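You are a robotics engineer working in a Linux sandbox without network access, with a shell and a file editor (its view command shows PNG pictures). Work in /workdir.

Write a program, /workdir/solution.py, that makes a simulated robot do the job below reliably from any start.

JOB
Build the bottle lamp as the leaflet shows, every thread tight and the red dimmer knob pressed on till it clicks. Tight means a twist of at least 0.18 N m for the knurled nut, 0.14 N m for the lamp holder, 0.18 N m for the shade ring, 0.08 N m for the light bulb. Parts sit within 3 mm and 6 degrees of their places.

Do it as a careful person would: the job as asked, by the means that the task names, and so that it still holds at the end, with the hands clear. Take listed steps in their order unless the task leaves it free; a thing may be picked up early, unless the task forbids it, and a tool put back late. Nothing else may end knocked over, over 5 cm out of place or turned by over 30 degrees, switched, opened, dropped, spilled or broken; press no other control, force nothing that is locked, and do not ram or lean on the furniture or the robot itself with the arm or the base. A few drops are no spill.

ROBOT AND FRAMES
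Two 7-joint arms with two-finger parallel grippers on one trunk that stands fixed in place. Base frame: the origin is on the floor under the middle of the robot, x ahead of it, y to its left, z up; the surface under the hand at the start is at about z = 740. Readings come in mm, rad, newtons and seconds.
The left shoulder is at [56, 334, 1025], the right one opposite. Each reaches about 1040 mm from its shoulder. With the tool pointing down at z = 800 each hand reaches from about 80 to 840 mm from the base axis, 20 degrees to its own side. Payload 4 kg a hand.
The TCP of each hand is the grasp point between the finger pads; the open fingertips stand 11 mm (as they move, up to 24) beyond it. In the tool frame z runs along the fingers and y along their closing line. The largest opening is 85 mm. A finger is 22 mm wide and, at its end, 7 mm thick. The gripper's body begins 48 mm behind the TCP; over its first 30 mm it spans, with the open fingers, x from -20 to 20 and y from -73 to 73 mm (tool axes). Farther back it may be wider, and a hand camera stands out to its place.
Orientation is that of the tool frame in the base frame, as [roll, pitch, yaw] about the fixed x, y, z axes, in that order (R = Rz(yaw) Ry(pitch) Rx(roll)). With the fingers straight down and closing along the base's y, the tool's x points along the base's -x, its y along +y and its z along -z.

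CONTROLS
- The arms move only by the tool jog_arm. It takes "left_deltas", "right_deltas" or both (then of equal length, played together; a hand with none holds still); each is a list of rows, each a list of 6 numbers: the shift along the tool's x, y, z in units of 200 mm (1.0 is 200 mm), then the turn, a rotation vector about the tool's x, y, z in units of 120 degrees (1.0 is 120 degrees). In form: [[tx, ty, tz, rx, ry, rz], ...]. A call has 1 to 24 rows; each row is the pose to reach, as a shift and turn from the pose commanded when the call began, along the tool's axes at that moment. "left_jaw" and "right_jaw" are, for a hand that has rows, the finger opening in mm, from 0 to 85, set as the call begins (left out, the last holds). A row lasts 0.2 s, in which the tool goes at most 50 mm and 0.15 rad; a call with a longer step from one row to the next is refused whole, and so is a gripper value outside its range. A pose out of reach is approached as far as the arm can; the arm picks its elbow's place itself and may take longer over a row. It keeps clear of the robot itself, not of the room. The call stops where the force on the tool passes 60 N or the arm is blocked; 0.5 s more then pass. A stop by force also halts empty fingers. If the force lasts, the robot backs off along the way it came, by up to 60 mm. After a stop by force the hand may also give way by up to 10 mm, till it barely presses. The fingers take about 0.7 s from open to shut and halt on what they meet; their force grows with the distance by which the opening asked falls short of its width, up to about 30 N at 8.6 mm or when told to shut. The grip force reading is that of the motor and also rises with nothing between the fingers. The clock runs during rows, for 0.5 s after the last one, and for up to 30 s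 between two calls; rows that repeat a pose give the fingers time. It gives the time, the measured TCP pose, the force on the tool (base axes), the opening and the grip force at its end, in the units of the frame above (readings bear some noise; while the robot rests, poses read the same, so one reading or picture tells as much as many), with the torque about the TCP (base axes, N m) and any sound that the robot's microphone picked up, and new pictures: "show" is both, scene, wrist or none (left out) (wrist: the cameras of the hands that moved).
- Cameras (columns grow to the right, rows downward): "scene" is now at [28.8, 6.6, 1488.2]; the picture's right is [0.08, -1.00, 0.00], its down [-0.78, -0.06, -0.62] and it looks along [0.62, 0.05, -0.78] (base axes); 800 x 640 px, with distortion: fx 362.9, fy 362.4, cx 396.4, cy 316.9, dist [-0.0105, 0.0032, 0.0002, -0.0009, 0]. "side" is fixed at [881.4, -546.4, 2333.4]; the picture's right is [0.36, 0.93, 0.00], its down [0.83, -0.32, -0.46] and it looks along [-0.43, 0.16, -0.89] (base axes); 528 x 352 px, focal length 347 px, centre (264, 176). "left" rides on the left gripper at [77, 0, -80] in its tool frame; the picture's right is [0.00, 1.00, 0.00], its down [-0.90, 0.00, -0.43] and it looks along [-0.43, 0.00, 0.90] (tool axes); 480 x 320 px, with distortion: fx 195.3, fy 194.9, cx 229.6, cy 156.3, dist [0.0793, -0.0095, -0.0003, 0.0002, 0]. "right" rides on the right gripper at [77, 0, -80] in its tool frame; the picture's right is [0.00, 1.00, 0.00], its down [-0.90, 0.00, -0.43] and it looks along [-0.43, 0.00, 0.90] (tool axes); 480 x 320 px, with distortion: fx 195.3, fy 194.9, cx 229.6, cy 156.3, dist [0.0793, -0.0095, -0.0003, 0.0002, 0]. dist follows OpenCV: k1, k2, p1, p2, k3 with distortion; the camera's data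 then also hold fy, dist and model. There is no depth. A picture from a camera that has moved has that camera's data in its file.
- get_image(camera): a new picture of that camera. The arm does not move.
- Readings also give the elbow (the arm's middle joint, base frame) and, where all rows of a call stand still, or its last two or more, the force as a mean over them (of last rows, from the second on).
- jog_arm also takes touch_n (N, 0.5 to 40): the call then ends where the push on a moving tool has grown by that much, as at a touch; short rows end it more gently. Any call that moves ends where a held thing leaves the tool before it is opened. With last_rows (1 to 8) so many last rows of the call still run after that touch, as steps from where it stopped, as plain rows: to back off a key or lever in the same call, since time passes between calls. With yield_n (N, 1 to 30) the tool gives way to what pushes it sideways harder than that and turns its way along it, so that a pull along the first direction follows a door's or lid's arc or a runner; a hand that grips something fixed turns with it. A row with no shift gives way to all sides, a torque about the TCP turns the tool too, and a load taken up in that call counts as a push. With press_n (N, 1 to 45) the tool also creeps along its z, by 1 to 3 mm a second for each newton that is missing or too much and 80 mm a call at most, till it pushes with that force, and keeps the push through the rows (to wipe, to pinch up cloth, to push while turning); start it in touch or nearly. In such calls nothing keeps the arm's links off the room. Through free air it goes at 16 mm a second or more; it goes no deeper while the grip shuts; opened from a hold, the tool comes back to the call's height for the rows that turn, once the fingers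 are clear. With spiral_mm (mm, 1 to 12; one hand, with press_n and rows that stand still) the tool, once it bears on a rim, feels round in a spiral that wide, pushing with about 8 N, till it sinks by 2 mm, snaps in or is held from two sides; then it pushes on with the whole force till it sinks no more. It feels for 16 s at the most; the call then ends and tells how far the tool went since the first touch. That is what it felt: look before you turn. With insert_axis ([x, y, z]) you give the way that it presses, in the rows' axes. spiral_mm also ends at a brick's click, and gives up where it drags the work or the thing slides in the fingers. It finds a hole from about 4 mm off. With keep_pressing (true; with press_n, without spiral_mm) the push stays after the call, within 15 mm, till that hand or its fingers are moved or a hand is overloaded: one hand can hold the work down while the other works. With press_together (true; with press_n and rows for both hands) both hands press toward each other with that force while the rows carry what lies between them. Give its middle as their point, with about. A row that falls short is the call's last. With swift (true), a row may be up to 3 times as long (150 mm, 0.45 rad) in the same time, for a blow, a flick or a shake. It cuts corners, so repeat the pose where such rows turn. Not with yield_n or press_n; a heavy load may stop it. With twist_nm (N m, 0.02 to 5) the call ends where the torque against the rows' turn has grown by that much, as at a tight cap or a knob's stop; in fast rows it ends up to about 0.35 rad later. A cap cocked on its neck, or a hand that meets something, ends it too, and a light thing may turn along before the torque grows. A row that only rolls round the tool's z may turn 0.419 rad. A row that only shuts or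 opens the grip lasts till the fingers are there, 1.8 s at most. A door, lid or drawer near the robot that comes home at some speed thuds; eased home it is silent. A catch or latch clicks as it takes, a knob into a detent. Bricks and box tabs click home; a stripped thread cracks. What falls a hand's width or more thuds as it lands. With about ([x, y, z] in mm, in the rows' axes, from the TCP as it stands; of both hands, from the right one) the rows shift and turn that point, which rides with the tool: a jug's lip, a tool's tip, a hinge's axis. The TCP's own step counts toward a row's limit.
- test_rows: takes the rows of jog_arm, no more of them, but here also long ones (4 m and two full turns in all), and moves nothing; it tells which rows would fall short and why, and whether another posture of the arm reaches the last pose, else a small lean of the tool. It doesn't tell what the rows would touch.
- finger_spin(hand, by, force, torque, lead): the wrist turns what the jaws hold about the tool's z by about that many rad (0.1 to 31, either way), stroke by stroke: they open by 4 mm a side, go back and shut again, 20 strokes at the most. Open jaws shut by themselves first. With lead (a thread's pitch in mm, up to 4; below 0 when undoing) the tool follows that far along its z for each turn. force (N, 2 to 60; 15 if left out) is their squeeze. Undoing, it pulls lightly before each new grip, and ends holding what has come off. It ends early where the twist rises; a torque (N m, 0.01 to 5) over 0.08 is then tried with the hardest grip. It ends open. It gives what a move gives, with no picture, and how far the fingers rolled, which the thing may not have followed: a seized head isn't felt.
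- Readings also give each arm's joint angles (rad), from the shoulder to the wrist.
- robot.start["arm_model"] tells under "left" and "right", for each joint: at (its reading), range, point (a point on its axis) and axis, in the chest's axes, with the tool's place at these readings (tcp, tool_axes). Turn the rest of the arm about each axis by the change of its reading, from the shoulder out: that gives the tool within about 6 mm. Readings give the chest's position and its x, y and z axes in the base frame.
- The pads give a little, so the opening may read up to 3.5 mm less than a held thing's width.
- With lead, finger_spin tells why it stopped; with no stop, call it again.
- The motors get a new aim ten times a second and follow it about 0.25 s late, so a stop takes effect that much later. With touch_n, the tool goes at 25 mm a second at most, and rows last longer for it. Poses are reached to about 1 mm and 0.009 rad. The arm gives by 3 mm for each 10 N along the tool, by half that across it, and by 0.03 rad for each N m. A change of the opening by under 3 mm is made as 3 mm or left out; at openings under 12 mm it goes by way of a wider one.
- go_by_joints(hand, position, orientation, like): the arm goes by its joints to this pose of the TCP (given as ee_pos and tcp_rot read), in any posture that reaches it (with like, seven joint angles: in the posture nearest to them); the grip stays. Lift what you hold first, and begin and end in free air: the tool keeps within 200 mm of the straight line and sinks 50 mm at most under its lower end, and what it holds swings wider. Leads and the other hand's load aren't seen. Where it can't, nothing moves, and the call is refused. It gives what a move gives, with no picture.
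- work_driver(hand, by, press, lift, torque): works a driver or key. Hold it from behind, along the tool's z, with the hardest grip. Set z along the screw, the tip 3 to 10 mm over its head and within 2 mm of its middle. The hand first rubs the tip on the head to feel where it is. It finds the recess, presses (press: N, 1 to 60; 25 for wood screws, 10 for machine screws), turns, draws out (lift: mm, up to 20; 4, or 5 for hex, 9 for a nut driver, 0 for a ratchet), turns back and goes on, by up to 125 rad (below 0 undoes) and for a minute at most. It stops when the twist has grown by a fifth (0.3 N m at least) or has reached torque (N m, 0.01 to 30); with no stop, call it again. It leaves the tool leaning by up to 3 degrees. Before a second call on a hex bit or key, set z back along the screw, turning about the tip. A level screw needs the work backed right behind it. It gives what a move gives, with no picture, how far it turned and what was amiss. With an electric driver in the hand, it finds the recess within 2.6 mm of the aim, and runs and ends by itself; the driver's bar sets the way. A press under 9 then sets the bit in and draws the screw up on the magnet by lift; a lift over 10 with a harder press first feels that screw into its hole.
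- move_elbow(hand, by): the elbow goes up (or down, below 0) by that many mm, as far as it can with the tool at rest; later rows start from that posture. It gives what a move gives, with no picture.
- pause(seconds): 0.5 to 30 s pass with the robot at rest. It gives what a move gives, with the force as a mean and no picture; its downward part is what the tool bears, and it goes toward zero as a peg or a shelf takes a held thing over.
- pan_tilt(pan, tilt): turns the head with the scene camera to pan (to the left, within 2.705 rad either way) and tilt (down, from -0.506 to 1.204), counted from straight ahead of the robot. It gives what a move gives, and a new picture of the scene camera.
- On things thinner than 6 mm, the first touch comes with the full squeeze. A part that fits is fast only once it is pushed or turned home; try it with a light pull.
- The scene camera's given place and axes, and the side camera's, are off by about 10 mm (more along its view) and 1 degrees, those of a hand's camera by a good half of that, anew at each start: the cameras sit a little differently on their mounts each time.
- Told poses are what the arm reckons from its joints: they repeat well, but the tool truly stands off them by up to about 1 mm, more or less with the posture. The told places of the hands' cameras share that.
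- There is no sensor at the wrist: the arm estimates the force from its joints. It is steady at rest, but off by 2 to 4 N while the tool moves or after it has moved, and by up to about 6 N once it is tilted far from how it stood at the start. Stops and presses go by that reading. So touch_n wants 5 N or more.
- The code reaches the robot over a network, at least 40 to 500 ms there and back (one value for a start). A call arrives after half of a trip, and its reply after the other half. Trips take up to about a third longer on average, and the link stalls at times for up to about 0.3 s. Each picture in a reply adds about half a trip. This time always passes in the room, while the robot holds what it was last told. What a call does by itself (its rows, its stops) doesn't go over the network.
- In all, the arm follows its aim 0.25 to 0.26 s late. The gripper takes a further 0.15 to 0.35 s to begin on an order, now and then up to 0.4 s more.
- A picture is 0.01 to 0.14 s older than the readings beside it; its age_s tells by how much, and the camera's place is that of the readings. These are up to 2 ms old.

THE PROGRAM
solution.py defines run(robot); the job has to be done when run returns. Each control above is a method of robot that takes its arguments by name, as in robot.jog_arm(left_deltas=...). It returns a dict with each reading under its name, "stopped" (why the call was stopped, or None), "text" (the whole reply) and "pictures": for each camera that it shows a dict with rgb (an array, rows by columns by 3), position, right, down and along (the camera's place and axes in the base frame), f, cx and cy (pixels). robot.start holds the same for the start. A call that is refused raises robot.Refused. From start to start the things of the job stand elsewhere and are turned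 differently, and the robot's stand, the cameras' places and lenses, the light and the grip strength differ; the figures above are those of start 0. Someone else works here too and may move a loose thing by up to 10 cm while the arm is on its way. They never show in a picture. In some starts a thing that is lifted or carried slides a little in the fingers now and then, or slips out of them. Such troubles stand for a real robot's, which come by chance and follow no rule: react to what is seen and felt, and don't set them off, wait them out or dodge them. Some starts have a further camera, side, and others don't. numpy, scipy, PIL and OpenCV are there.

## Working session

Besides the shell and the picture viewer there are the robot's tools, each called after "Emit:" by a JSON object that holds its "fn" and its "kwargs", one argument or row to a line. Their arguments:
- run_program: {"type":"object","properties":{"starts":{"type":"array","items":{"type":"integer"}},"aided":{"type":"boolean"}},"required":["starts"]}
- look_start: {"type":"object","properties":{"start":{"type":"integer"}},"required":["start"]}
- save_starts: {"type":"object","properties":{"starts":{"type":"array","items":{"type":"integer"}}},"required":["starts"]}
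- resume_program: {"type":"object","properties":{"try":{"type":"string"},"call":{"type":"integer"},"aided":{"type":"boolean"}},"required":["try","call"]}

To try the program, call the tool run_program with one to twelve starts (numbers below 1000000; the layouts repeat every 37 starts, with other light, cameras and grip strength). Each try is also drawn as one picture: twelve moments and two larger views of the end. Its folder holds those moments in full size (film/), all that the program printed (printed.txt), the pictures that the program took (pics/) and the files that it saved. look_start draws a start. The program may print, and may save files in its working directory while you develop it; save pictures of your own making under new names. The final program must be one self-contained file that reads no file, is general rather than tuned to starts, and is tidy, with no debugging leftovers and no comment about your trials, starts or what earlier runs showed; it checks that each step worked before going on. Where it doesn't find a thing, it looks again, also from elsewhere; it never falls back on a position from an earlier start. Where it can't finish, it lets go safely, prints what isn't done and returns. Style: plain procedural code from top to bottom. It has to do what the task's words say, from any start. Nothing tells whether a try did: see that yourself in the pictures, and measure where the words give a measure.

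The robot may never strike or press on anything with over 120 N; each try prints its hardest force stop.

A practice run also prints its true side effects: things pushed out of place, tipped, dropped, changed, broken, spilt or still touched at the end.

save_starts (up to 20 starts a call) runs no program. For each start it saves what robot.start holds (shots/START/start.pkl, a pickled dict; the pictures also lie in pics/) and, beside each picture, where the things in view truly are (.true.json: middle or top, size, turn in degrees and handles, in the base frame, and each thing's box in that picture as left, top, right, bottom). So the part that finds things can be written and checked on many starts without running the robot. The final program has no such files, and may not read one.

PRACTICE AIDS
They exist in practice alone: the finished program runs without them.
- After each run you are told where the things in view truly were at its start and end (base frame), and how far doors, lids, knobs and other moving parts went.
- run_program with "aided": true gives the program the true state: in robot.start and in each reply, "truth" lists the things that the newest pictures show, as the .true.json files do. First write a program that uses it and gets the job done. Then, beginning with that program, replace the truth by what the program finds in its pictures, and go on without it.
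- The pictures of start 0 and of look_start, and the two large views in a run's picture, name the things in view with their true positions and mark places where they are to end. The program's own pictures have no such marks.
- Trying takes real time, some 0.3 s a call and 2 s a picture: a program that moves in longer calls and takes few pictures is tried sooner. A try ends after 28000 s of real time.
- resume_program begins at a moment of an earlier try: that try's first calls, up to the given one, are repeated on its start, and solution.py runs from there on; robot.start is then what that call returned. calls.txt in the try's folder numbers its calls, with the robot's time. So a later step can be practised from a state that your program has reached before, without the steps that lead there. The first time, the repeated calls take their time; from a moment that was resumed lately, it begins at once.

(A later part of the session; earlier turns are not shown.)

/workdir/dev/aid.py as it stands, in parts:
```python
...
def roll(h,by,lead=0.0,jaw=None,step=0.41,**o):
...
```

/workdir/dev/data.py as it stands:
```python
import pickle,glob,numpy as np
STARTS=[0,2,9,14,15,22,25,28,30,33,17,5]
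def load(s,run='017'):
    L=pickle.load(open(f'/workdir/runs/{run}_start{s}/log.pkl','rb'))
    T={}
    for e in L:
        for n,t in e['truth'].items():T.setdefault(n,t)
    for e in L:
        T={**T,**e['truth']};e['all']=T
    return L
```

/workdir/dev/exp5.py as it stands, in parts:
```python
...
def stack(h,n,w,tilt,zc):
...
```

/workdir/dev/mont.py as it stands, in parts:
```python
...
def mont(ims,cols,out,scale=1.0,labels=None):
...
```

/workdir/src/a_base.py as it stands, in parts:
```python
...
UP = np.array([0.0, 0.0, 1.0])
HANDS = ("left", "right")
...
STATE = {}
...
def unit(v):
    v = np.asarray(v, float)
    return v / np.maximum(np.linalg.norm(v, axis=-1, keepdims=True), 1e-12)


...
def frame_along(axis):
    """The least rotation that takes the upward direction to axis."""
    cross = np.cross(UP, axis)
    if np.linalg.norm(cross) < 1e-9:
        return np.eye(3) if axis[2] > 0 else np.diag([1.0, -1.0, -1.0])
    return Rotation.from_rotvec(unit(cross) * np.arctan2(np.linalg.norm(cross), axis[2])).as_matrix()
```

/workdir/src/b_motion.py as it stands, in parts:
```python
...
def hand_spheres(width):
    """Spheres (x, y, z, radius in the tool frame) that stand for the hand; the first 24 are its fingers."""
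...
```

View /workdir/tmp/a.png

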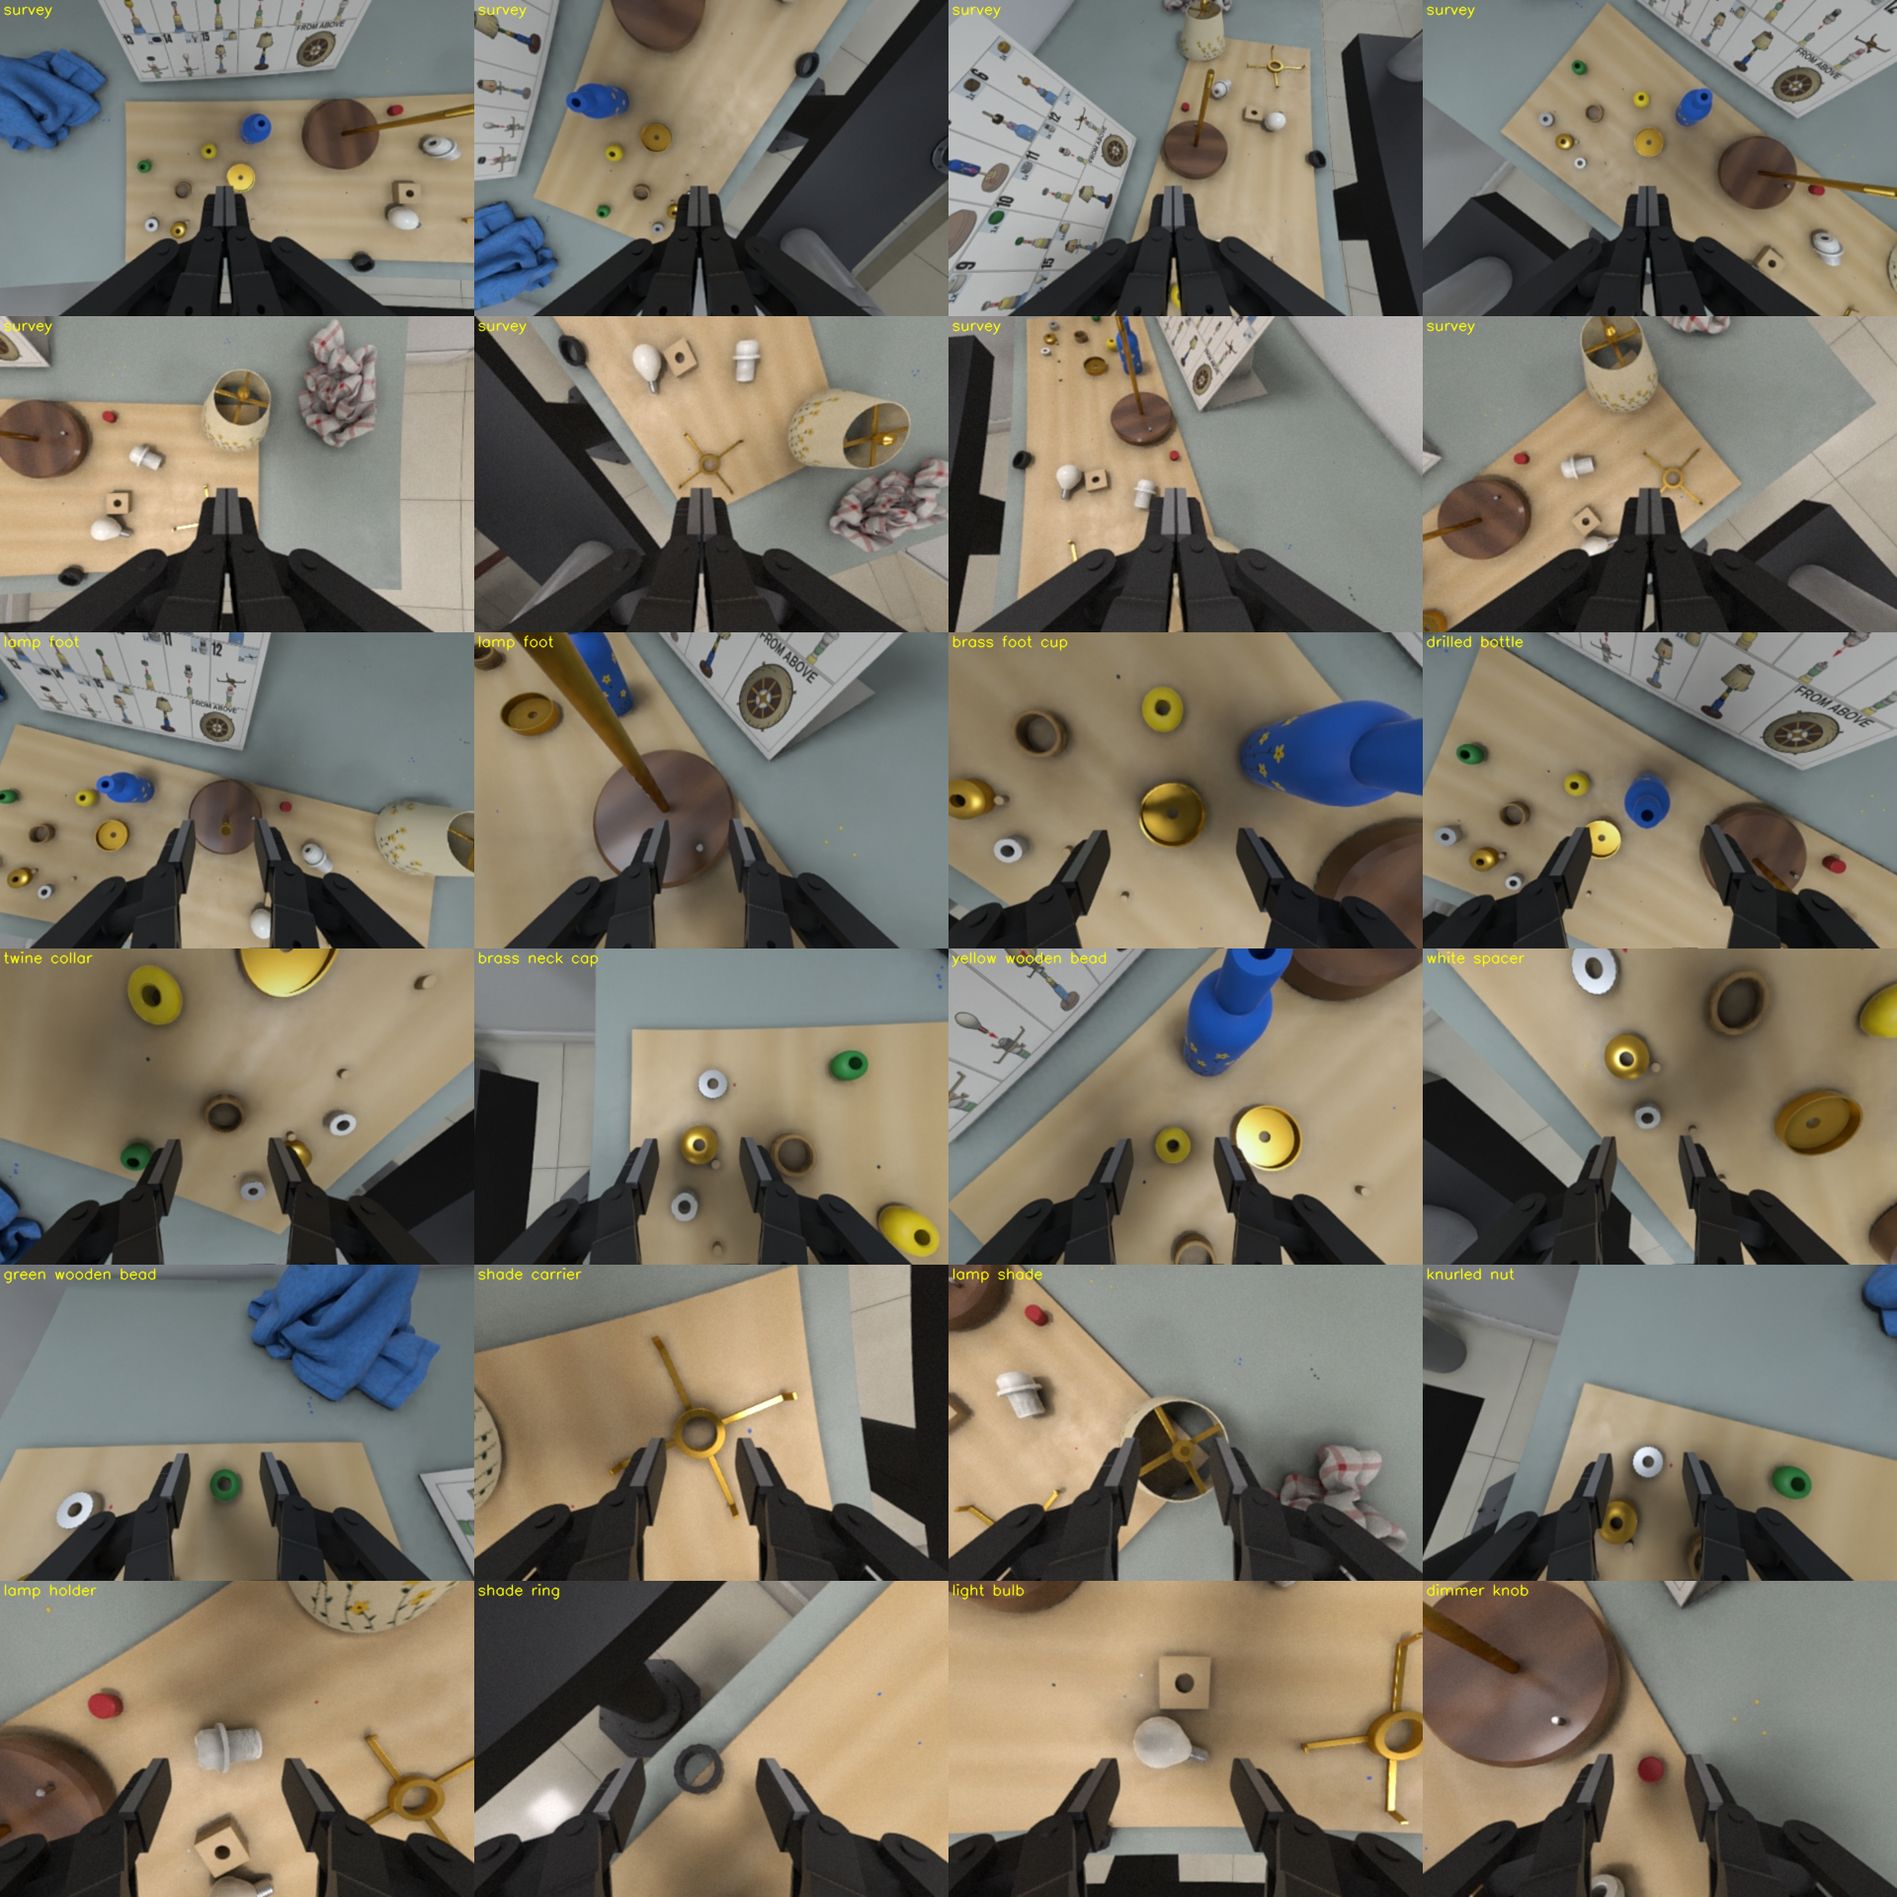

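```bash
cd /workdir && cat > src/c_shapes.py <<'EOF'


# ---------------------------------------------------------------- the parts

def turned(*corners):
    """Closed section (radius, height) of a turned part, counter-clockwise, with its middle at height 0."""
    section = np.array(corners, float)
    return section - [0.0, section[:, 1].max() / 2]


def tube(inner, outer, height):
    return turned((inner, 0), (outer, 0), (outer, height), (inner, height))


def bead(radius, height, end):
    bulge = np.linspace(-1, 1, 7)
    return turned((6, 0), *zip(np.sqrt(radius ** 2 - (radius ** 2 - end ** 2) * bulge ** 2), (bulge + 1) * height / 2), (6, height))


SHAPES = {
    "foot": turned((0, 0), (72, 0), (72, 24), (68, 28), (5, 28), (5, 229), (0, 229)),
    "knob": turned((3, 0), (10.5, 0), (10.5, 14.5), (9, 16), (0, 16), (0, 10), (3, 10)),
    "cup": turned((6, 0), (30, 0), (30, 13), (28, 13), (28, 3), (6, 3)),
    "bottle": turned((6, 0), (26, 0), (26, 76), (22, 86), (13, 92), (13, 120), (6, 120)),
    "collar": tube(14.5, 18.5, 14),
    "cap": turned((14, 0), (17, 0), (17, 9), (10, 13), (6, 13), (6, 8), (14, 8)),
    "yellow bead": bead(16, 22, 10),
    "spacer": tube(6, 11, 10),
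    "green bead": bead(13.5, 18, 9),
    "nut": tube(5, 13.5, 11),
    "holder": turned((5, 0), (10.5, 0), (15, 4), (15, 18), (21, 18), (21, 22), (13.6, 22), (13.9, 52),
                     (6, 52), (6, 33), (0, 33), (0, 8), (5, 8)),
    "carrier": tube(15, 20, 9),
    "ring": tube(14.2, 20, 12),
    "bulb": turned((0, 0), (3, 0), (5.5, 2.5), (5.5, 19), (7, 19), (19, 39), (21, 48), (19.4, 56), (14.8, 62.8), (8, 67.4), (0, 69)),
    "shade": turned((68.5, 0), (70, 0), (48, 96), (46.5, 96)),
}
EOF
cat > src/d_vision.py <<'EOF'


# ---------------------------------------------------------------- cameras

def make_view(picture, camera, tool=None, width=None):
    rgb = picture["rgb"].astype(np.float32)
    return {"camera": camera, "rgb": rgb, "tool": tool, "width": width, "maps": {},
            "focal": np.array([picture["f"], picture.get("fy", picture["f"])], float),
            "middle": np.array([picture["cx"], picture["cy"]], float),
            "dist": np.array(picture.get("dist", np.zeros(5)), float),
            "told": (np.array(picture["position"], float),
                     np.array([picture["right"], picture["down"], picture["along"]], float).T)}


def eye_of(view, mount=None):
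    """Place and axes of the camera, corrected by the error of its mount (shift, rotation vector)."""
    mount = STATE["mounts"][view["camera"]] if mount is None else mount
    position, axes = view["told"]
    return position + axes @ mount[:3], axes @ Rotation.from_rotvec(np.radians(mount[3:])).as_matrix()


def project(view, points, eye=None):
    position, axes = eye or eye_of(view)
    local = (np.asarray(points, float) - position) @ axes
    flat = np.clip(local[..., :2] / np.maximum(local[..., 2:], 1e-3), -1.9, 1.9)
    x, y, (k1, k2, p1, p2, k3) = flat[..., 0], flat[..., 1], view["dist"]
    r2 = np.minimum(x * x + y * y, 3.0)
    scale = 1 + r2 * (k1 + r2 * (k2 + r2 * k3))
    bent = np.stack([x * scale + 2 * p1 * x * y + p2 * (r2 + 2 * x * x), y * scale + p1 * (r2 + 2 * y * y) + 2 * p2 * x * y], -1)
    return bent * view["focal"] + view["middle"]


def on_plane(view, pixels, height):
    """Where the rays of these pixels meet a level plane."""
    position, axes = eye_of(view)
    flat = cv2.undistortPoints(((np.asarray(pixels, float).reshape(-1, 1, 2) - view["middle"]) / view["focal"]), np.eye(3), view["dist"])
    rays = np.c_[flat.reshape(-1, 2), np.ones(len(flat))] @ axes.T
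    return position + rays * ((height - position[2]) / np.minimum(rays[:, 2], -1e-3))[:, None]


def sample(image, pixels):
    pixels = np.asarray(pixels, np.float32)
    rows = pixels.reshape(-1, pixels.shape[-2], 2)
    values = cv2.remap(image, rows[..., 0], rows[..., 1], cv2.INTER_LINEAR, borderMode=cv2.BORDER_REPLICATE)
    return values.reshape(pixels.shape[:-1] + image.shape[2:])


def in_sight(view, points, blockers=()):
    """Which points lie in the picture and are hidden neither by the hand nor by these spheres."""
    eye = eye_of(view)[0]
    pixels = project(view, points)
    seen = (pixels > 3).all(1) & (pixels < np.array(view["rgb"].shape[1::-1]) - 4).all(1)
    spheres = np.array(blockers, float).reshape(-1, 4)
    if view["tool"] is not None:
        own = hand_spheres(view["width"])[:59]
        own[:, :3] = view["tool"][0] + own[:, :3] @ view["tool"][1].T
        spheres = np.vstack([spheres, own + [0, 0, 0, 1.5]])
    rays, offsets = unit(points - eye), spheres[:, :3] - eye
    along = rays @ offsets.T
    hidden = ((offsets ** 2).sum(1) - along ** 2 < spheres[:, 3] ** 2) & (along > 0)
    return seen & ~(hidden & (along < np.linalg.norm(points - eye, axis=1)[:, None] + 25)).any(1)


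# ---------------------------------------------------------------- outlines

def crossings(section, points, rays):
    """Distances along the rays at which they cross the surface of a turned shape (nan for none)."""
    start, step = section, np.roll(section, -1, 0) - section
    normal = unit(np.stack([step[:, 1], -step[:, 0]], 1))
    rise = (normal * start).sum(1) - normal[:, 1] * points[:, 2:]
    climb = -normal[:, 1] * rays[:, 2:]
    flat = normal[:, 0] ** 2
    a = climb ** 2 - flat * (rays[:, :2] ** 2).sum(1)[:, None]
    b = rise * climb - flat * (points[:, :2] * rays[:, :2]).sum(1)[:, None]
    c = rise ** 2 - flat * (points[:, :2] ** 2).sum(1)[:, None]
    square = b * b - a * c
    root = np.sqrt(np.where(square > -1e-6, np.maximum(square, 0), np.nan))
    far = (-b + np.array([-1, 1])[:, None, None] * root) / np.where(np.abs(a) < 1e-9, 1e-9, a)
    hits = points[:, None] + far[..., None] * rays[:, None]
    offset = np.stack([np.hypot(hits[..., 0], hits[..., 1]), hits[..., 2]], -1) - start
    share = (offset * step).sum(-1) / (step ** 2).sum(1)
    real = (share >= 0) & (share <= 1) & (np.abs((offset * normal).sum(-1)) < 0.05) & (start[:, 0] + start[:, 0] + step[:, 0] > 0)
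    return np.where(real, far, np.nan).transpose(1, 0, 2).reshape(len(points), -1)


def outline(view, section, centre, axis, blockers=(), spacing=2.0):
    """Visible edges of a turned shape: points, their outward directions, and which have the background behind them."""
    eye = eye_of(view)[0]
    across = np.cross(axis, eye - centre + 1e-6)
    frame = np.array([np.cross(unit(across), axis), unit(across), axis])
    eye = frame @ (eye - centre)
    gap = spacing * np.linalg.norm(eye) / view["focal"][0]
    step = np.roll(section, -1, 0) - section
    normals = unit(np.stack([step[:, 1], -step[:, 0]], 1))
    rows = []
    for k, ((radius, height), normal) in enumerate(zip(section, normals)):
        before = normals[k - 1]
        if radius > 0 and before[0] * normal[1] - before[1] * normal[0] > 0:
            angles = np.linspace(-np.pi, np.pi, int(np.clip(2 * np.pi * radius / gap, 16, 140)), endpoint=False)
            toward = np.stack([eye[0] * np.cos(angles) - radius, np.full(len(angles), eye[2] - height)], 1)
            edge = (toward @ before) * (toward @ normal) < 0
            rows += [(angle, radius, height, *unit(before + normal), 1) for angle in angles[edge]]
        cosine = (normal @ [radius, height - eye[2]]) / max(normal[0] * eye[0], 1e-9)
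        if normal[0] > 0.01 and abs(cosine) < 1:
            count = int(np.clip(np.linalg.norm(step[k]) / gap * np.sqrt(1 - cosine ** 2) * eye[0] / np.linalg.norm(eye), 1, 40))
            rows += [(side * np.arccos(cosine), *(section[k] + (i + 0.5) / count * step[k]), *normal, 0)
                     for i in range(count) for side in (-1, 1)]
    angle, radius, height, out, up, rim = np.array(rows).T
    radial = np.stack([np.cos(angle), np.sin(angle), 0 * angle], 1)
    points = radial * radius[:, None] + UP * height[:, None]
    outward = radial * out[:, None] + UP * up[:, None]
    rays = unit(eye - points)
    square = unit(np.cross(np.cross(UP, radial), rays))
    outward = np.where(rim[:, None] > 0, square * np.sign((square * outward).sum(1))[:, None], outward)
    far = crossings(section, points + 0.2 * outward, rays)
    points, outward = centre + points @ frame, outward @ frame
    keep = ~(far > 0).any(1) & in_sight(view, points, blockers)
    return points[keep], outward[keep], ~(far < 0).any(1)[keep]


def in_picture(view, points, outward):
    """Pixels of edge points and the directions across their edges."""
    eye = eye_of(view)
    pixels = project(view, points, eye)
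    along = unit(project(view, points + 0.5 * np.cross(outward, unit(eye[0] - points)), eye) - pixels)
    return pixels, np.stack([along[:, 1], -along[:, 0]], 1)


def contrast(inner, outer):
    """How different two colours are, with a change of hue counting for more than a change of light."""
    change = (inner - outer) / (0.5 * (inner + outer).mean(-1, keepdims=True) + 25)
    hue = inner / (inner.mean(-1, keepdims=True) + 15) - outer / (outer.mean(-1, keepdims=True) + 15)
    return np.sqrt(0.2 * (change ** 2).sum(-1) + (hue ** 2).sum(-1))


def trace(view, points, outward, reach):
    """Looks across an expected outline for the real one: its pixels, their directions and weights."""
    pixels, normals = in_picture(view, points, outward)
    offsets = np.arange(-reach - 1.5, reach + 1.6, 0.25)
    lines = pixels[:, None] + offsets[:, None] * normals[:, None]
    aside = 0.7 * normals[:, None, ::-1] * [-1, 1]
    colours = (sample(view["rgb"], lines - aside) + sample(view["rgb"], lines) + sample(view["rgb"], lines + aside)) / 3
    strength, offsets = contrast(colours[:, :-6], colours[:, 6:]), offsets[3:-3]
    peaks = (strength[:, 1:-1] >= strength[:, :-2]) & (strength[:, 1:-1] > strength[:, 2:])
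    liked = np.sqrt(strength[:, 1:-1]) * peaks * np.exp(-0.5 * (offsets[1:-1] / reach) ** 2)
    best, rows = liked.argmax(1) + 1, np.arange(len(points))
    before, top, after = strength[rows, best - 1], strength[rows, best], strength[rows, best + 1]
    found = offsets[best] + 0.125 * np.clip((after - before) / (2 * top - before - after + 1e-9), -1, 1)
    return pixels + found[:, None] * normals, normals, np.clip(top / 0.15, 0, 1) * (liked.max(1) > 0)
EOF
cat > dev/vis.py <<'EOF'
import sys,time;sys.path.insert(0,'/workdir/dev')
import glob
for f in sorted(glob.glob('/workdir/src/[a-z]_*.py')):exec(compile(open(f).read(),f,'exec'))
from data import *;from mont import mont
np.set_printoptions(precision=2,suppress=True,linewidth=190)
NAMES={'foot':'lamp foot','knob':'dimmer knob','cup':'brass foot cup','bottle':'drilled bottle','collar':'twine collar','cap':'brass neck cap','yellow bead':'yellow wooden bead','spacer':'white spacer','green bead':'green wooden bead','nut':'knurled nut','holder':'lamp holder','carrier':'shade carrier','ring':'shade ring','bulb':'light bulb','shade':'lamp shade'}
SHORT={v:k for k,v in NAMES.items()}
def zero():STATE['mounts']={c:np.zeros(6) for c in('left','right','scene','side')}
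zero()
def V(e):return make_view(e['pic'],e['cam'],e['pose'],e['w'])
def tc(e,n):
    t=e['all'][NAMES[n]];c=np.array(t['centre'],float)
    if t['tilt']==0 and t['foot_top_z'][0]==749:c[2]=749+SHAPES[n][:,1].max()
    return c,t['tilt']
def crop(view,pts,lists,size=200,pad=8):
    px=project(view,pts);lo=px.min(0)-pad;hi=px.max(0)+pad;c=(lo+hi)/2;s=size/(hi-lo).max()
    M=np.array([[s,0,size/2-s*c[0]],[0,s,size/2-s*c[1]]])
    im=cv2.warpAffine(view['rgb'][:,:,::-1].astype(np.uint8),M,(size,size),flags=cv2.INTER_CUBIC)
    for q,col in lists:
        for u in q@M[:,:2].T+M[:,2]:cv2.circle(im,(int(u[0]*16),int(u[1]*16)),14,col,-1,cv2.LINE_AA,4)
    return im
EOF
cat > tmp/cal0.py <<'EOF'
exec(open('/workdir/dev/vis.py').read())
# reference calibration from truth
def refcal(L,h):
    items=[(V(e),n,tc(e,n)[0]) for e in L if e['cam']==h for n in SHAPES if NAMES[n] in e['truth'] and tc(e,n)[1]==0 and n not in('bulb','carrier','shade','holder')]
    m=np.zeros(6)
    for reach in(9,7,5,3,2,2):
        STATE['mounts'][h]=m;obs=[]
        for v,n,c in items:
            p,o,b=outline(v,SHAPES[n],c,UP)
            if reach>4:p,o=p[b],o[b]
            if len(p)>10:obs.append((v,p,*trace(v,p,o,reach)))
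        def res(m):return np.concatenate([((project(v,p,eye_of(v,m))-q)*nn).sum(1)*w for v,p,q,nn,w in obs])
        r=least_squares(res,m,loss='cauchy',f_scale=reach/4);m=r.x
    STATE['mounts'][h]=m
    return m,np.median(np.abs(r.fun))
out={}
for s in STARTS:
    L=load(s)
    for h in HANDS:
        t=time.time();m,e=refcal(L,h);out[s,h]=m;print(s,h,m,round(e,2),round(time.time()-t,1))
pickle.dump(out,open('/workdir/tmp/refcal.pkl','wb'))
EOF
python tmp/cal0.py
```

```text
0 left [-0.84  0.88 -3.17 -0.1   0.4   0.03] 0.73 3.9
0 right [-1.78 -3.87  7.62 -0.13 -0.76 -0.34] 0.56 1.4
2 left [-0.64 -1.42 -6.07  0.57  0.9   0.79] 0.6 3.2
2 right [-0.99  6.03 13.21 -0.63  0.64 -0.24] 0.56 1.4
9 left [  3.77   8.12 -10.4    0.29  -0.03  -0.03] 0.73 3.8
9 right [ -6.45  -0.33 -14.54   0.11   0.15   0.02] 0.48 1.0
14 left [-0.12  0.98 -0.52 -0.08  0.69 -0.28] 0.62 4.3
14 right [-5.03  2.22 -1.98 -0.59  0.16  0.32] 0.63 1.3
15 left [ 0.17 -7.68 -1.57 -0.17 -0.1  -0.08] 0.74 4.0
15 right [-3.53 -0.56 -3.26  0.26  0.59 -0.05] 0.49 1.3
22 left [-1.23 -5.62 -8.01 -0.11  0.12 -0.37] 0.61 3.5
22 right [-0.39 -2.77 -6.43 -0.05  0.08  0.56] 0.51 1.0
25 left [  3.08  -7.31 -11.24   0.13   0.04   0.36] 0.59 3.7
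25 right [ 3.11  1.3  -3.71  0.08 -0.48 -0.06] 0.46 1.1
28 left [4.19 1.96 8.53 0.21 0.89 0.92] 0.64 3.0
28 right [-0.34  7.5  -2.77  0.35 -0.28  0.61] 0.68 1.5
30 left [ 7.46  1.67 -9.91  0.33 -0.24  0.05] 0.61 3.0
30 right [ 2.85 -1.22  7.44  0.44 -0.11 -0.24] 0.56 1.4
33 left [  0.98   4.73 -15.87  -0.26   0.12  -0.42] 0.71 3.4
33 right [-2.88 -0.09  5.66  0.66  0.67 -0.44] 0.67 1.1
17 left [-1.64  2.94  5.    0.09 -0.28 -0.28] 0.66 2.7
17 right [  0.38  -0.29 -13.26   0.17   0.48   0.11] 0.58 1.3
5 left [-0.55  0.73  2.67  0.28 -0.22  0.06] 0.65 3.1
5 right [ 5.9   5.12 -6.94 -1.41  0.13 -0.3 ] 0.66 1.6
```

```bash
cd /workdir && cat >> src/d_vision.py <<'EOF'


def misfit(view, points, found, eye=None):
    pixels, normals, weights = found
    return ((project(view, points, eye) - pixels) * normals).sum(1) * weights


def refine(views, section, centre, axis, slack, lean=0.0, reaches=(4.0, 2.5, 1.5), blockers=()):
    """Fits a shape to the edges in the views. slack (x, y, z) and lean tell how far it may be from the guess."""
    guess = (np.asarray(centre, float), np.asarray(axis, float))
    sideways = frame_along(guess[1])[:, :2]
    scale = np.r_[slack, np.radians(lean), np.radians(lean)]

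    def placed(change):
        change = change * scale
        return guess[0] + change[:3], Rotation.from_rotvec(sideways @ change[3:]).as_matrix()

    change, support = np.zeros(5), 0.0
    for reach in reaches:
        centre, turn = placed(change)
        traced = []
        for view in views:
            points, outward, _ = outline(view, section, centre, turn @ guess[1], blockers)
            if len(points) > 5:
                traced.append((view, (points - centre) @ turn, trace(view, points, outward, reach), eye_of(view)))
        if not traced:
            return guess[0], guess[1], 0.0

        def errors(change):
            centre, turn = placed(change)
            return np.concatenate([misfit(view, centre + local @ turn.T, found, eye) for view, local, found, eye in traced] + [0.7 * change])

        fit = least_squares(errors, change, loss="cauchy", f_scale=0.3 * reach, max_nfev=12)
        change = fit.x
        weights = np.concatenate([found[2] for _, _, found, _ in traced])
        support = float(np.mean(weights * (np.abs(fit.fun[:-5]) < 0.8 * weights)))
    centre, turn = placed(change)
    return centre, turn @ guess[1], support
EOF
cat >> dev/vis.py <<'EOF'
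import os
if os.path.exists('/workdir/tmp/refcal.pkl'):REF=pickle.load(open('/workdir/tmp/refcal.pkl','rb'))
def useref(s):
    for h in HANDS:STATE['mounts'][h]=REF[s,h].copy()
def overlay(v,sec,c,ax,size=200,edges=True):
    p,o,b=outline(v,sec,c,ax)
    if len(p)<3:return np.zeros((size,size,3),np.uint8)
    return crop(v,p,[(project(v,p),(0,0,255))],size)
EOF
cat > tmp/ov.py <<'EOF'
exec(open('/workdir/dev/vis.py').read())
ims=[];lab=[]
names=sys.argv[1].split(',')
for n in names:
  k=0
  for s in STARTS:
    L=load(s);useref(s)
    for e in L:
        if e['tag']!=NAMES[n]:continue
        c,t=tc(e,n)
        if t or k>=8:continue
        if n=='carrier':c[2]=753.5
        if n=='shade':c[2]=749+48
        v=V(e);c2,ax,sup=refine([v],SHAPES[n],c,UP,(2,2,0))
        ims.append(overlay(v,SHAPES[n],c2,ax,230));lab.append('%s %.1f %.1f %.2f'%(n[:4],*(c2-c)[:2],sup));k+=1
mont(ims,8,'/workdir/tmp/a.png',1,lab)
EOF
python tmp/ov.py "knob,cup,collar,cap,yellow bead,spacer,nut,ring"
```

```text
(no output)
```

View /workdir/tmp/a.png

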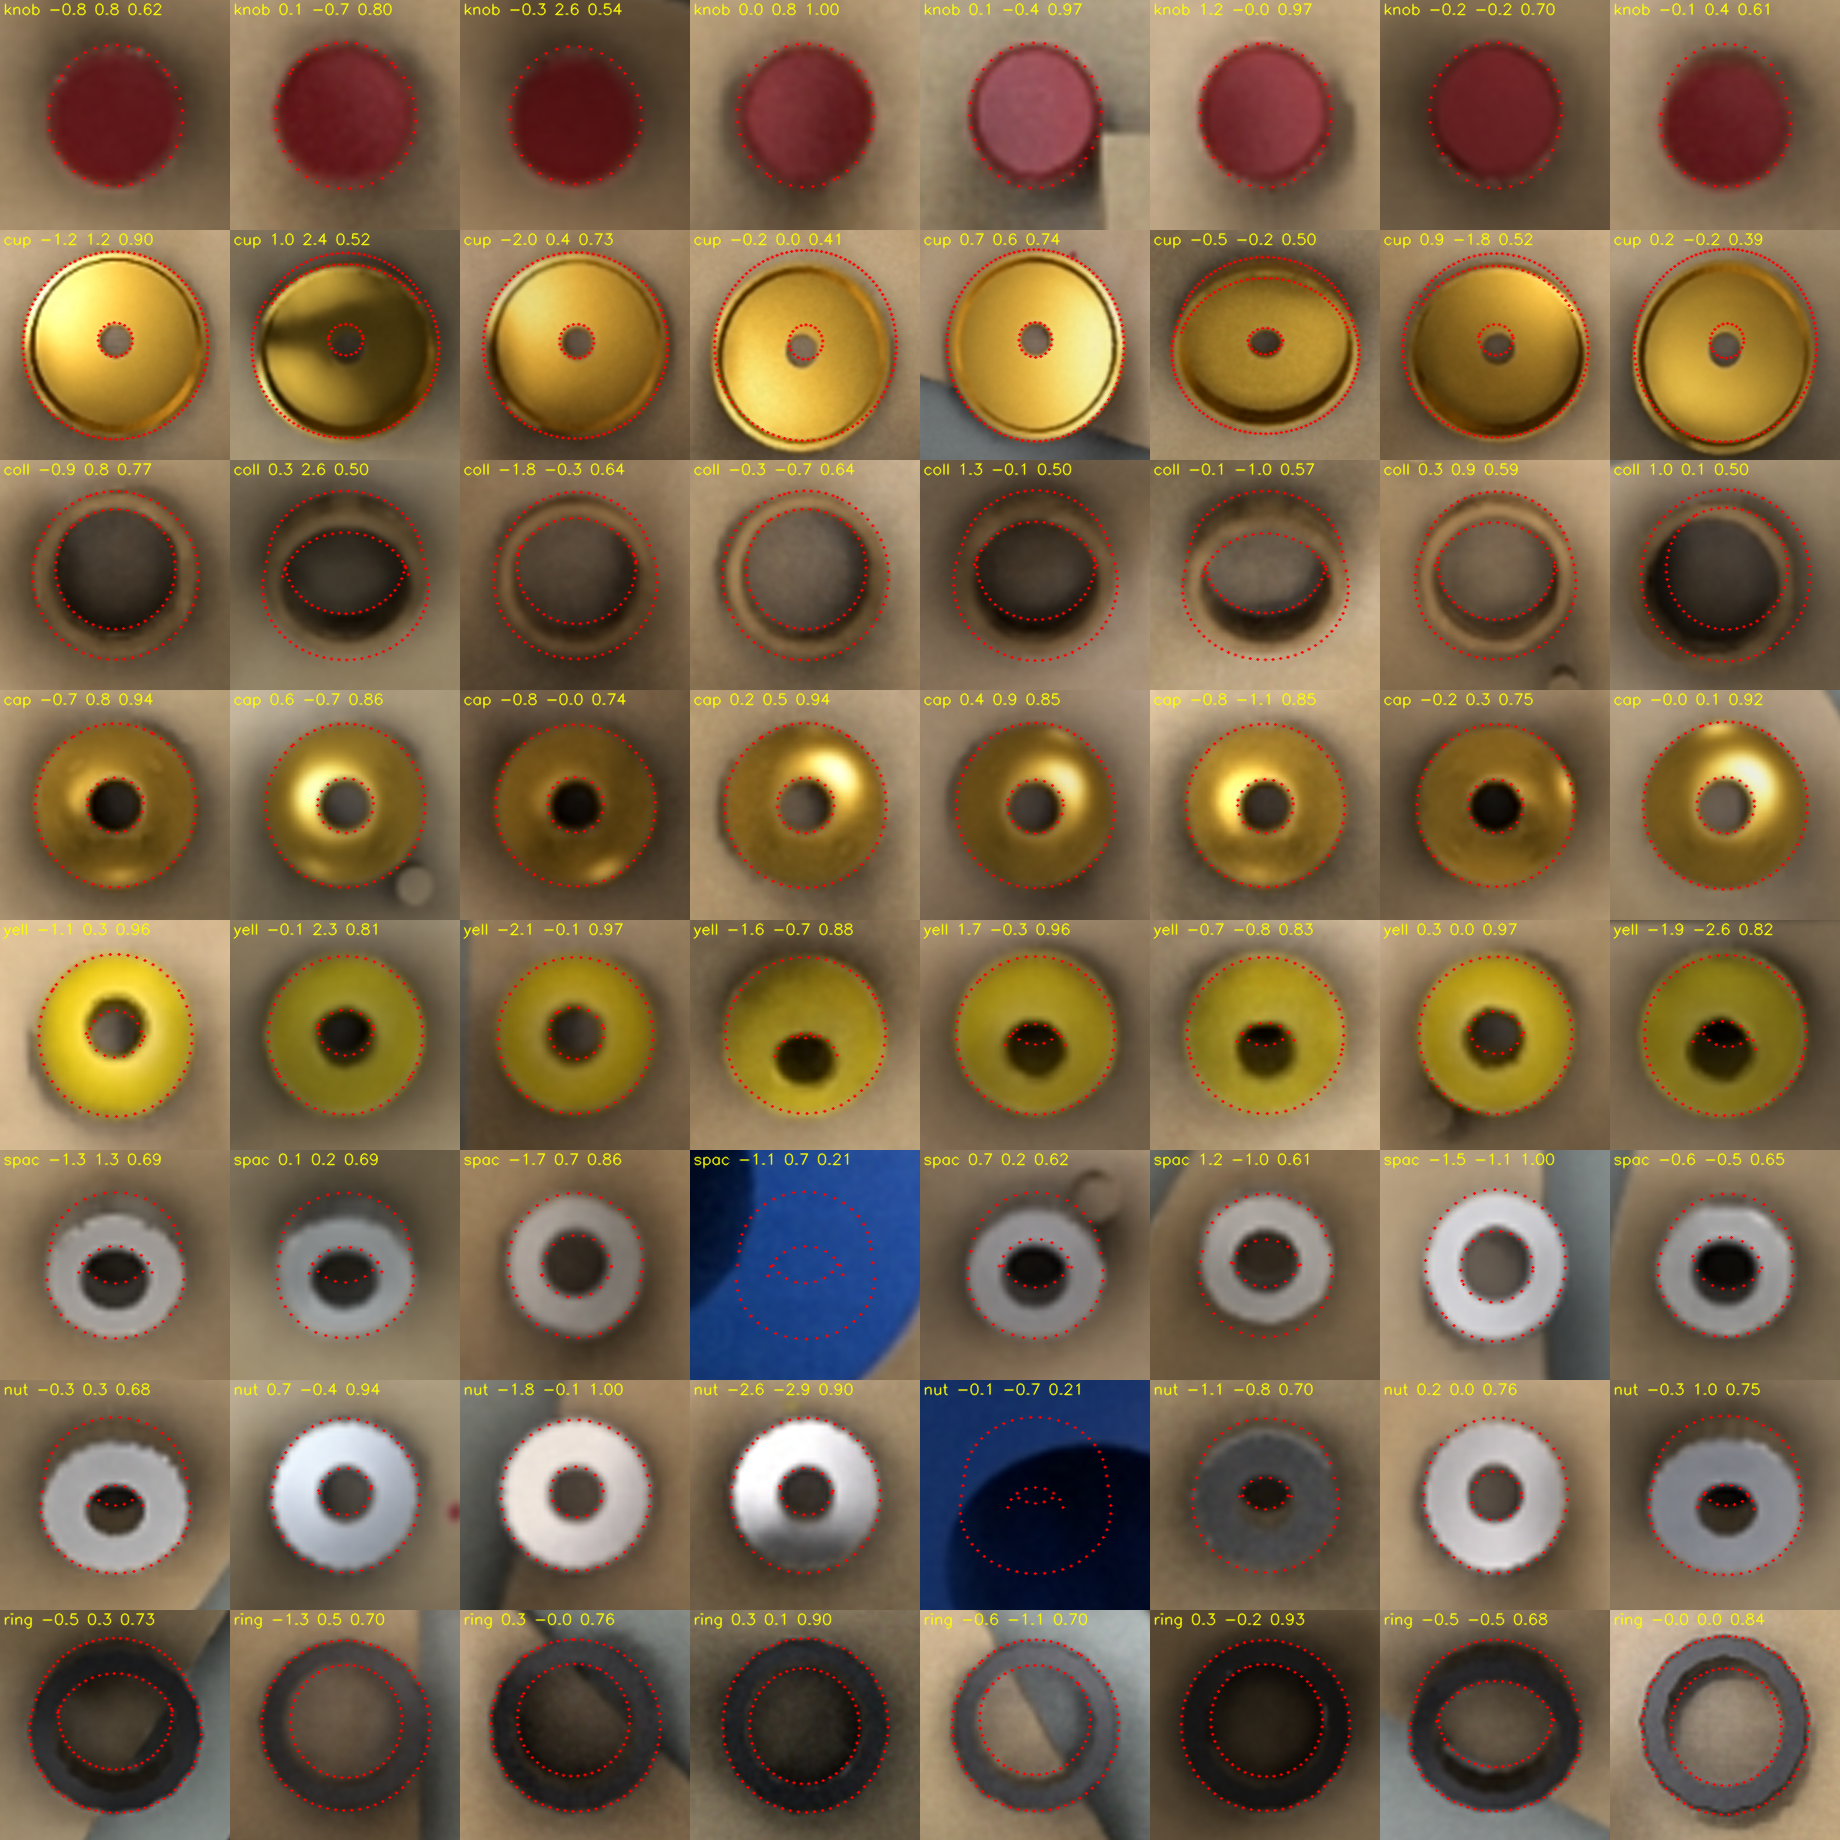

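```bash
cd /workdir && python - <<'EOF'
s=open('src/d_vision.py').read()
s=s.replace("""            edge = (toward @ before) * (toward @ normal) < 0
""","""            faces = (toward @ before > 0).astype(int) + (toward @ normal > 0)
            edge = (faces == 1) | ((faces == 2) & (before @ normal < 0.5))
""")
s=s.replace("""    square = unit(np.cross(np.cross(UP, radial), rays))
    outward = np.where(rim[:, None] > 0, square * np.sign((square * outward).sum(1))[:, None], outward)
    far = crossings(section, points + 0.2 * outward, rays)
""","""    far = crossings(section, points + 0.2 * outward, rays)
    square = unit(np.cross(np.cross(UP, radial), rays))
    outward = np.where(rim[:, None] > 0, square * np.where((square * outward).sum(1) < 0, -1, 1)[:, None], outward)
""")
s=s.replace("""def misfit(view""","""def edge_votes(view, pixels, normals, shifts):
    \"\"\"For each shift of an outline, how much of it lies on edges of the picture.\"\"\"
    moved = pixels + shifts[:, None]
    strength = contrast(sample(view["rgb"], moved - 0.8 * normals), sample(view["rgb"], moved + 0.8 * normals))
    return np.tanh(strength / 0.3).mean(1)


def disc(radius, step):
    ticks = np.arange(-int(radius / step), int(radius / step) + 1) * step
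    grid = np.stack(np.meshgrid(ticks, ticks), -1).reshape(-1, 2)
    return grid[np.hypot(grid[:, 0], grid[:, 1]) <= radius]


def slide(view, section, centre, axis, radius, plane=UP, blockers=()):
    \"\"\"Moves a shape within a plane, by up to radius, to where its outline lies best on the picture's edges.\"\"\"
    points, outward, _ = outline(view, section, centre, axis, blockers)
    if len(points) < 6:
        return centre
    step = max(0.6 * np.linalg.norm(eye_of(view)[0] - centre) / view["focal"][0], radius / 22)
    moves = disc(radius, step) @ frame_along(plane)[:, :2].T
    middle = points.mean(0)
    votes = edge_votes(view, *in_picture(view, points, outward), project(view, middle + moves) - project(view, middle))
    return centre + moves[votes.argmax()]


def misfit(view""")
s=s.replace("reaches=(4.0, 2.5, 1.5)","reaches=(2.0, 1.25)")
open('src/d_vision.py','w').write(s)
EOF
cat > tmp/cal0.py <<'EOF'
exec(open('/workdir/dev/vis.py').read())
def refcal(L,h,m):
    items=[(V(e),n,tc(e,n)[0]) for e in L if e['cam']==h for n in SHAPES if NAMES[n] in e['truth'] and tc(e,n)[1]==0 and n not in('bulb','carrier','shade','holder','collar')]
    for it in range(3):
        STATE['mounts'][h]=m;obs=[]
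        for v,n,c in items:
            if len(outline(v,SHAPES[n],c,UP)[0])<15:continue
            c2=slide(v,SHAPES[n],c,UP,6);c2,_,sup=refine([v],SHAPES[n],c2,UP,(2,2,0))
            g=c*[1,1,0]+[0,0,749+min(28,SHAPES[n][:,1].max()*1.6)] if n!='bottle' else c
            if sup>0.5:obs.append((v,g,project(v,g+c2-c),np.linalg.norm(eye_of(v)[0]-g)/195))
        def res(m):return np.concatenate([(project(v,p,eye_of(v,m))-q)*k/(0.6+0.2*k) for v,p,q,k in obs]+[m/[6,6,12,.7,.7,.7]])
        r=least_squares(res,m,loss='soft_l1');m=r.x
    STATE['mounts'][h]=m
    return m,np.sqrt(np.mean(r.fun**2)),len(obs)
out={}
for s in STARTS:
    L=load(s)
    for h in HANDS:
        t=time.time();m,e,k=refcal(L,h,REF[s,h]);out[s,h]=m;print(s,h,m,round(e,2),k,round(time.time()-t,1))
pickle.dump(out,open('/workdir/tmp/refcal.pkl','wb'))
EOF
python tmp/cal0.py; sed -i 's/c2,ax,sup=refine(\[v\],SHAPES\[n\],c,UP/c2,ax,sup=refine([v],SHAPES[n],slide(v,SHAPES[n],c,UP,6),UP/; s/k>=8/k>=6/; s/mont(ims,8/mont(ims,6/;s/,230)/,260)/' tmp/ov.py; python tmp/ov.py "cup,collar,carrier,bottle,shade"
```

```text
0 left [-0.31  2.34 -1.63  0.19  0.32  0.1 ] 1.84 83 5.7
0 right [-3.48 -2.74  8.09  0.07 -0.48 -0.38] 1.65 22 1.8
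2 left [ 0.41 -1.43 -5.3   0.58  0.69  0.7 ] 1.75 69 5.3
2 right [-1.91  6.8  16.49 -0.52  0.63 -0.27] 2.92 17 1.6
9 left [ 4.32  7.81 -8.92  0.2  -0.02  0.07] 1.88 60 5.6
9 right [ -4.27  -1.24 -13.36   0.    -0.18   0.03] 1.79 13 1.2
14 left [ 0.05  0.23  0.21 -0.17  0.68 -0.35] 2.09 87 6.6
14 right [-3.51  2.84  1.97 -0.3  -0.1   0.08] 1.82 21 1.9
15 left [-0.04 -7.62 -0.97 -0.19 -0.13 -0.15] 2.23 73 5.6
15 right [-4.86 -0.17 -2.08  0.44  0.8  -0.25] 1.92 21 1.8
22 left [-0.8  -5.83 -7.15 -0.17  0.04 -0.36] 1.35 69 5.5
22 right [-0.28 -0.86 -2.57  0.15 -0.14  0.69] 1.54 18 1.3
25 left [  2.76  -6.89 -11.06   0.19   0.1    0.31] 1.43 72 4.9
25 right [ 2.61  2.65 -1.48  0.41 -0.29 -0.21] 1.11 23 1.6
28 left [ 3.95 -0.36 11.   -0.16  0.99  0.89] 1.7 58 4.1
28 right [-0.75  7.65 -1.59  0.36 -0.29  0.65] 1.35 26 2.0
30 left [ 7.57  2.48 -9.12  0.46 -0.29  0.06] 1.44 72 4.8
30 right [ 3.1  -0.75  8.53  0.46 -0.23 -0.18] 1.26 27 1.9
33 left [  3.24   5.03 -14.79  -0.24  -0.28  -0.42] 1.41 60 5.1
33 right [ 0.83  0.32  7.05  0.8   0.33 -0.51] 3.23 15 1.6
17 left [-1.22  3.09  6.36  0.09 -0.39 -0.29] 1.49 68 5.0
17 right [  1.05  -1.04 -11.     0.01   0.22   0.3 ] 2.0 24 1.9
5 left [-0.28  1.16  3.53  0.43 -0.28  0.02] 2.35 62 5.4
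5 right [ 6.39  5.81 -3.98 -1.16 -0.01 -0.4 ] 1.43 26 2.2
```

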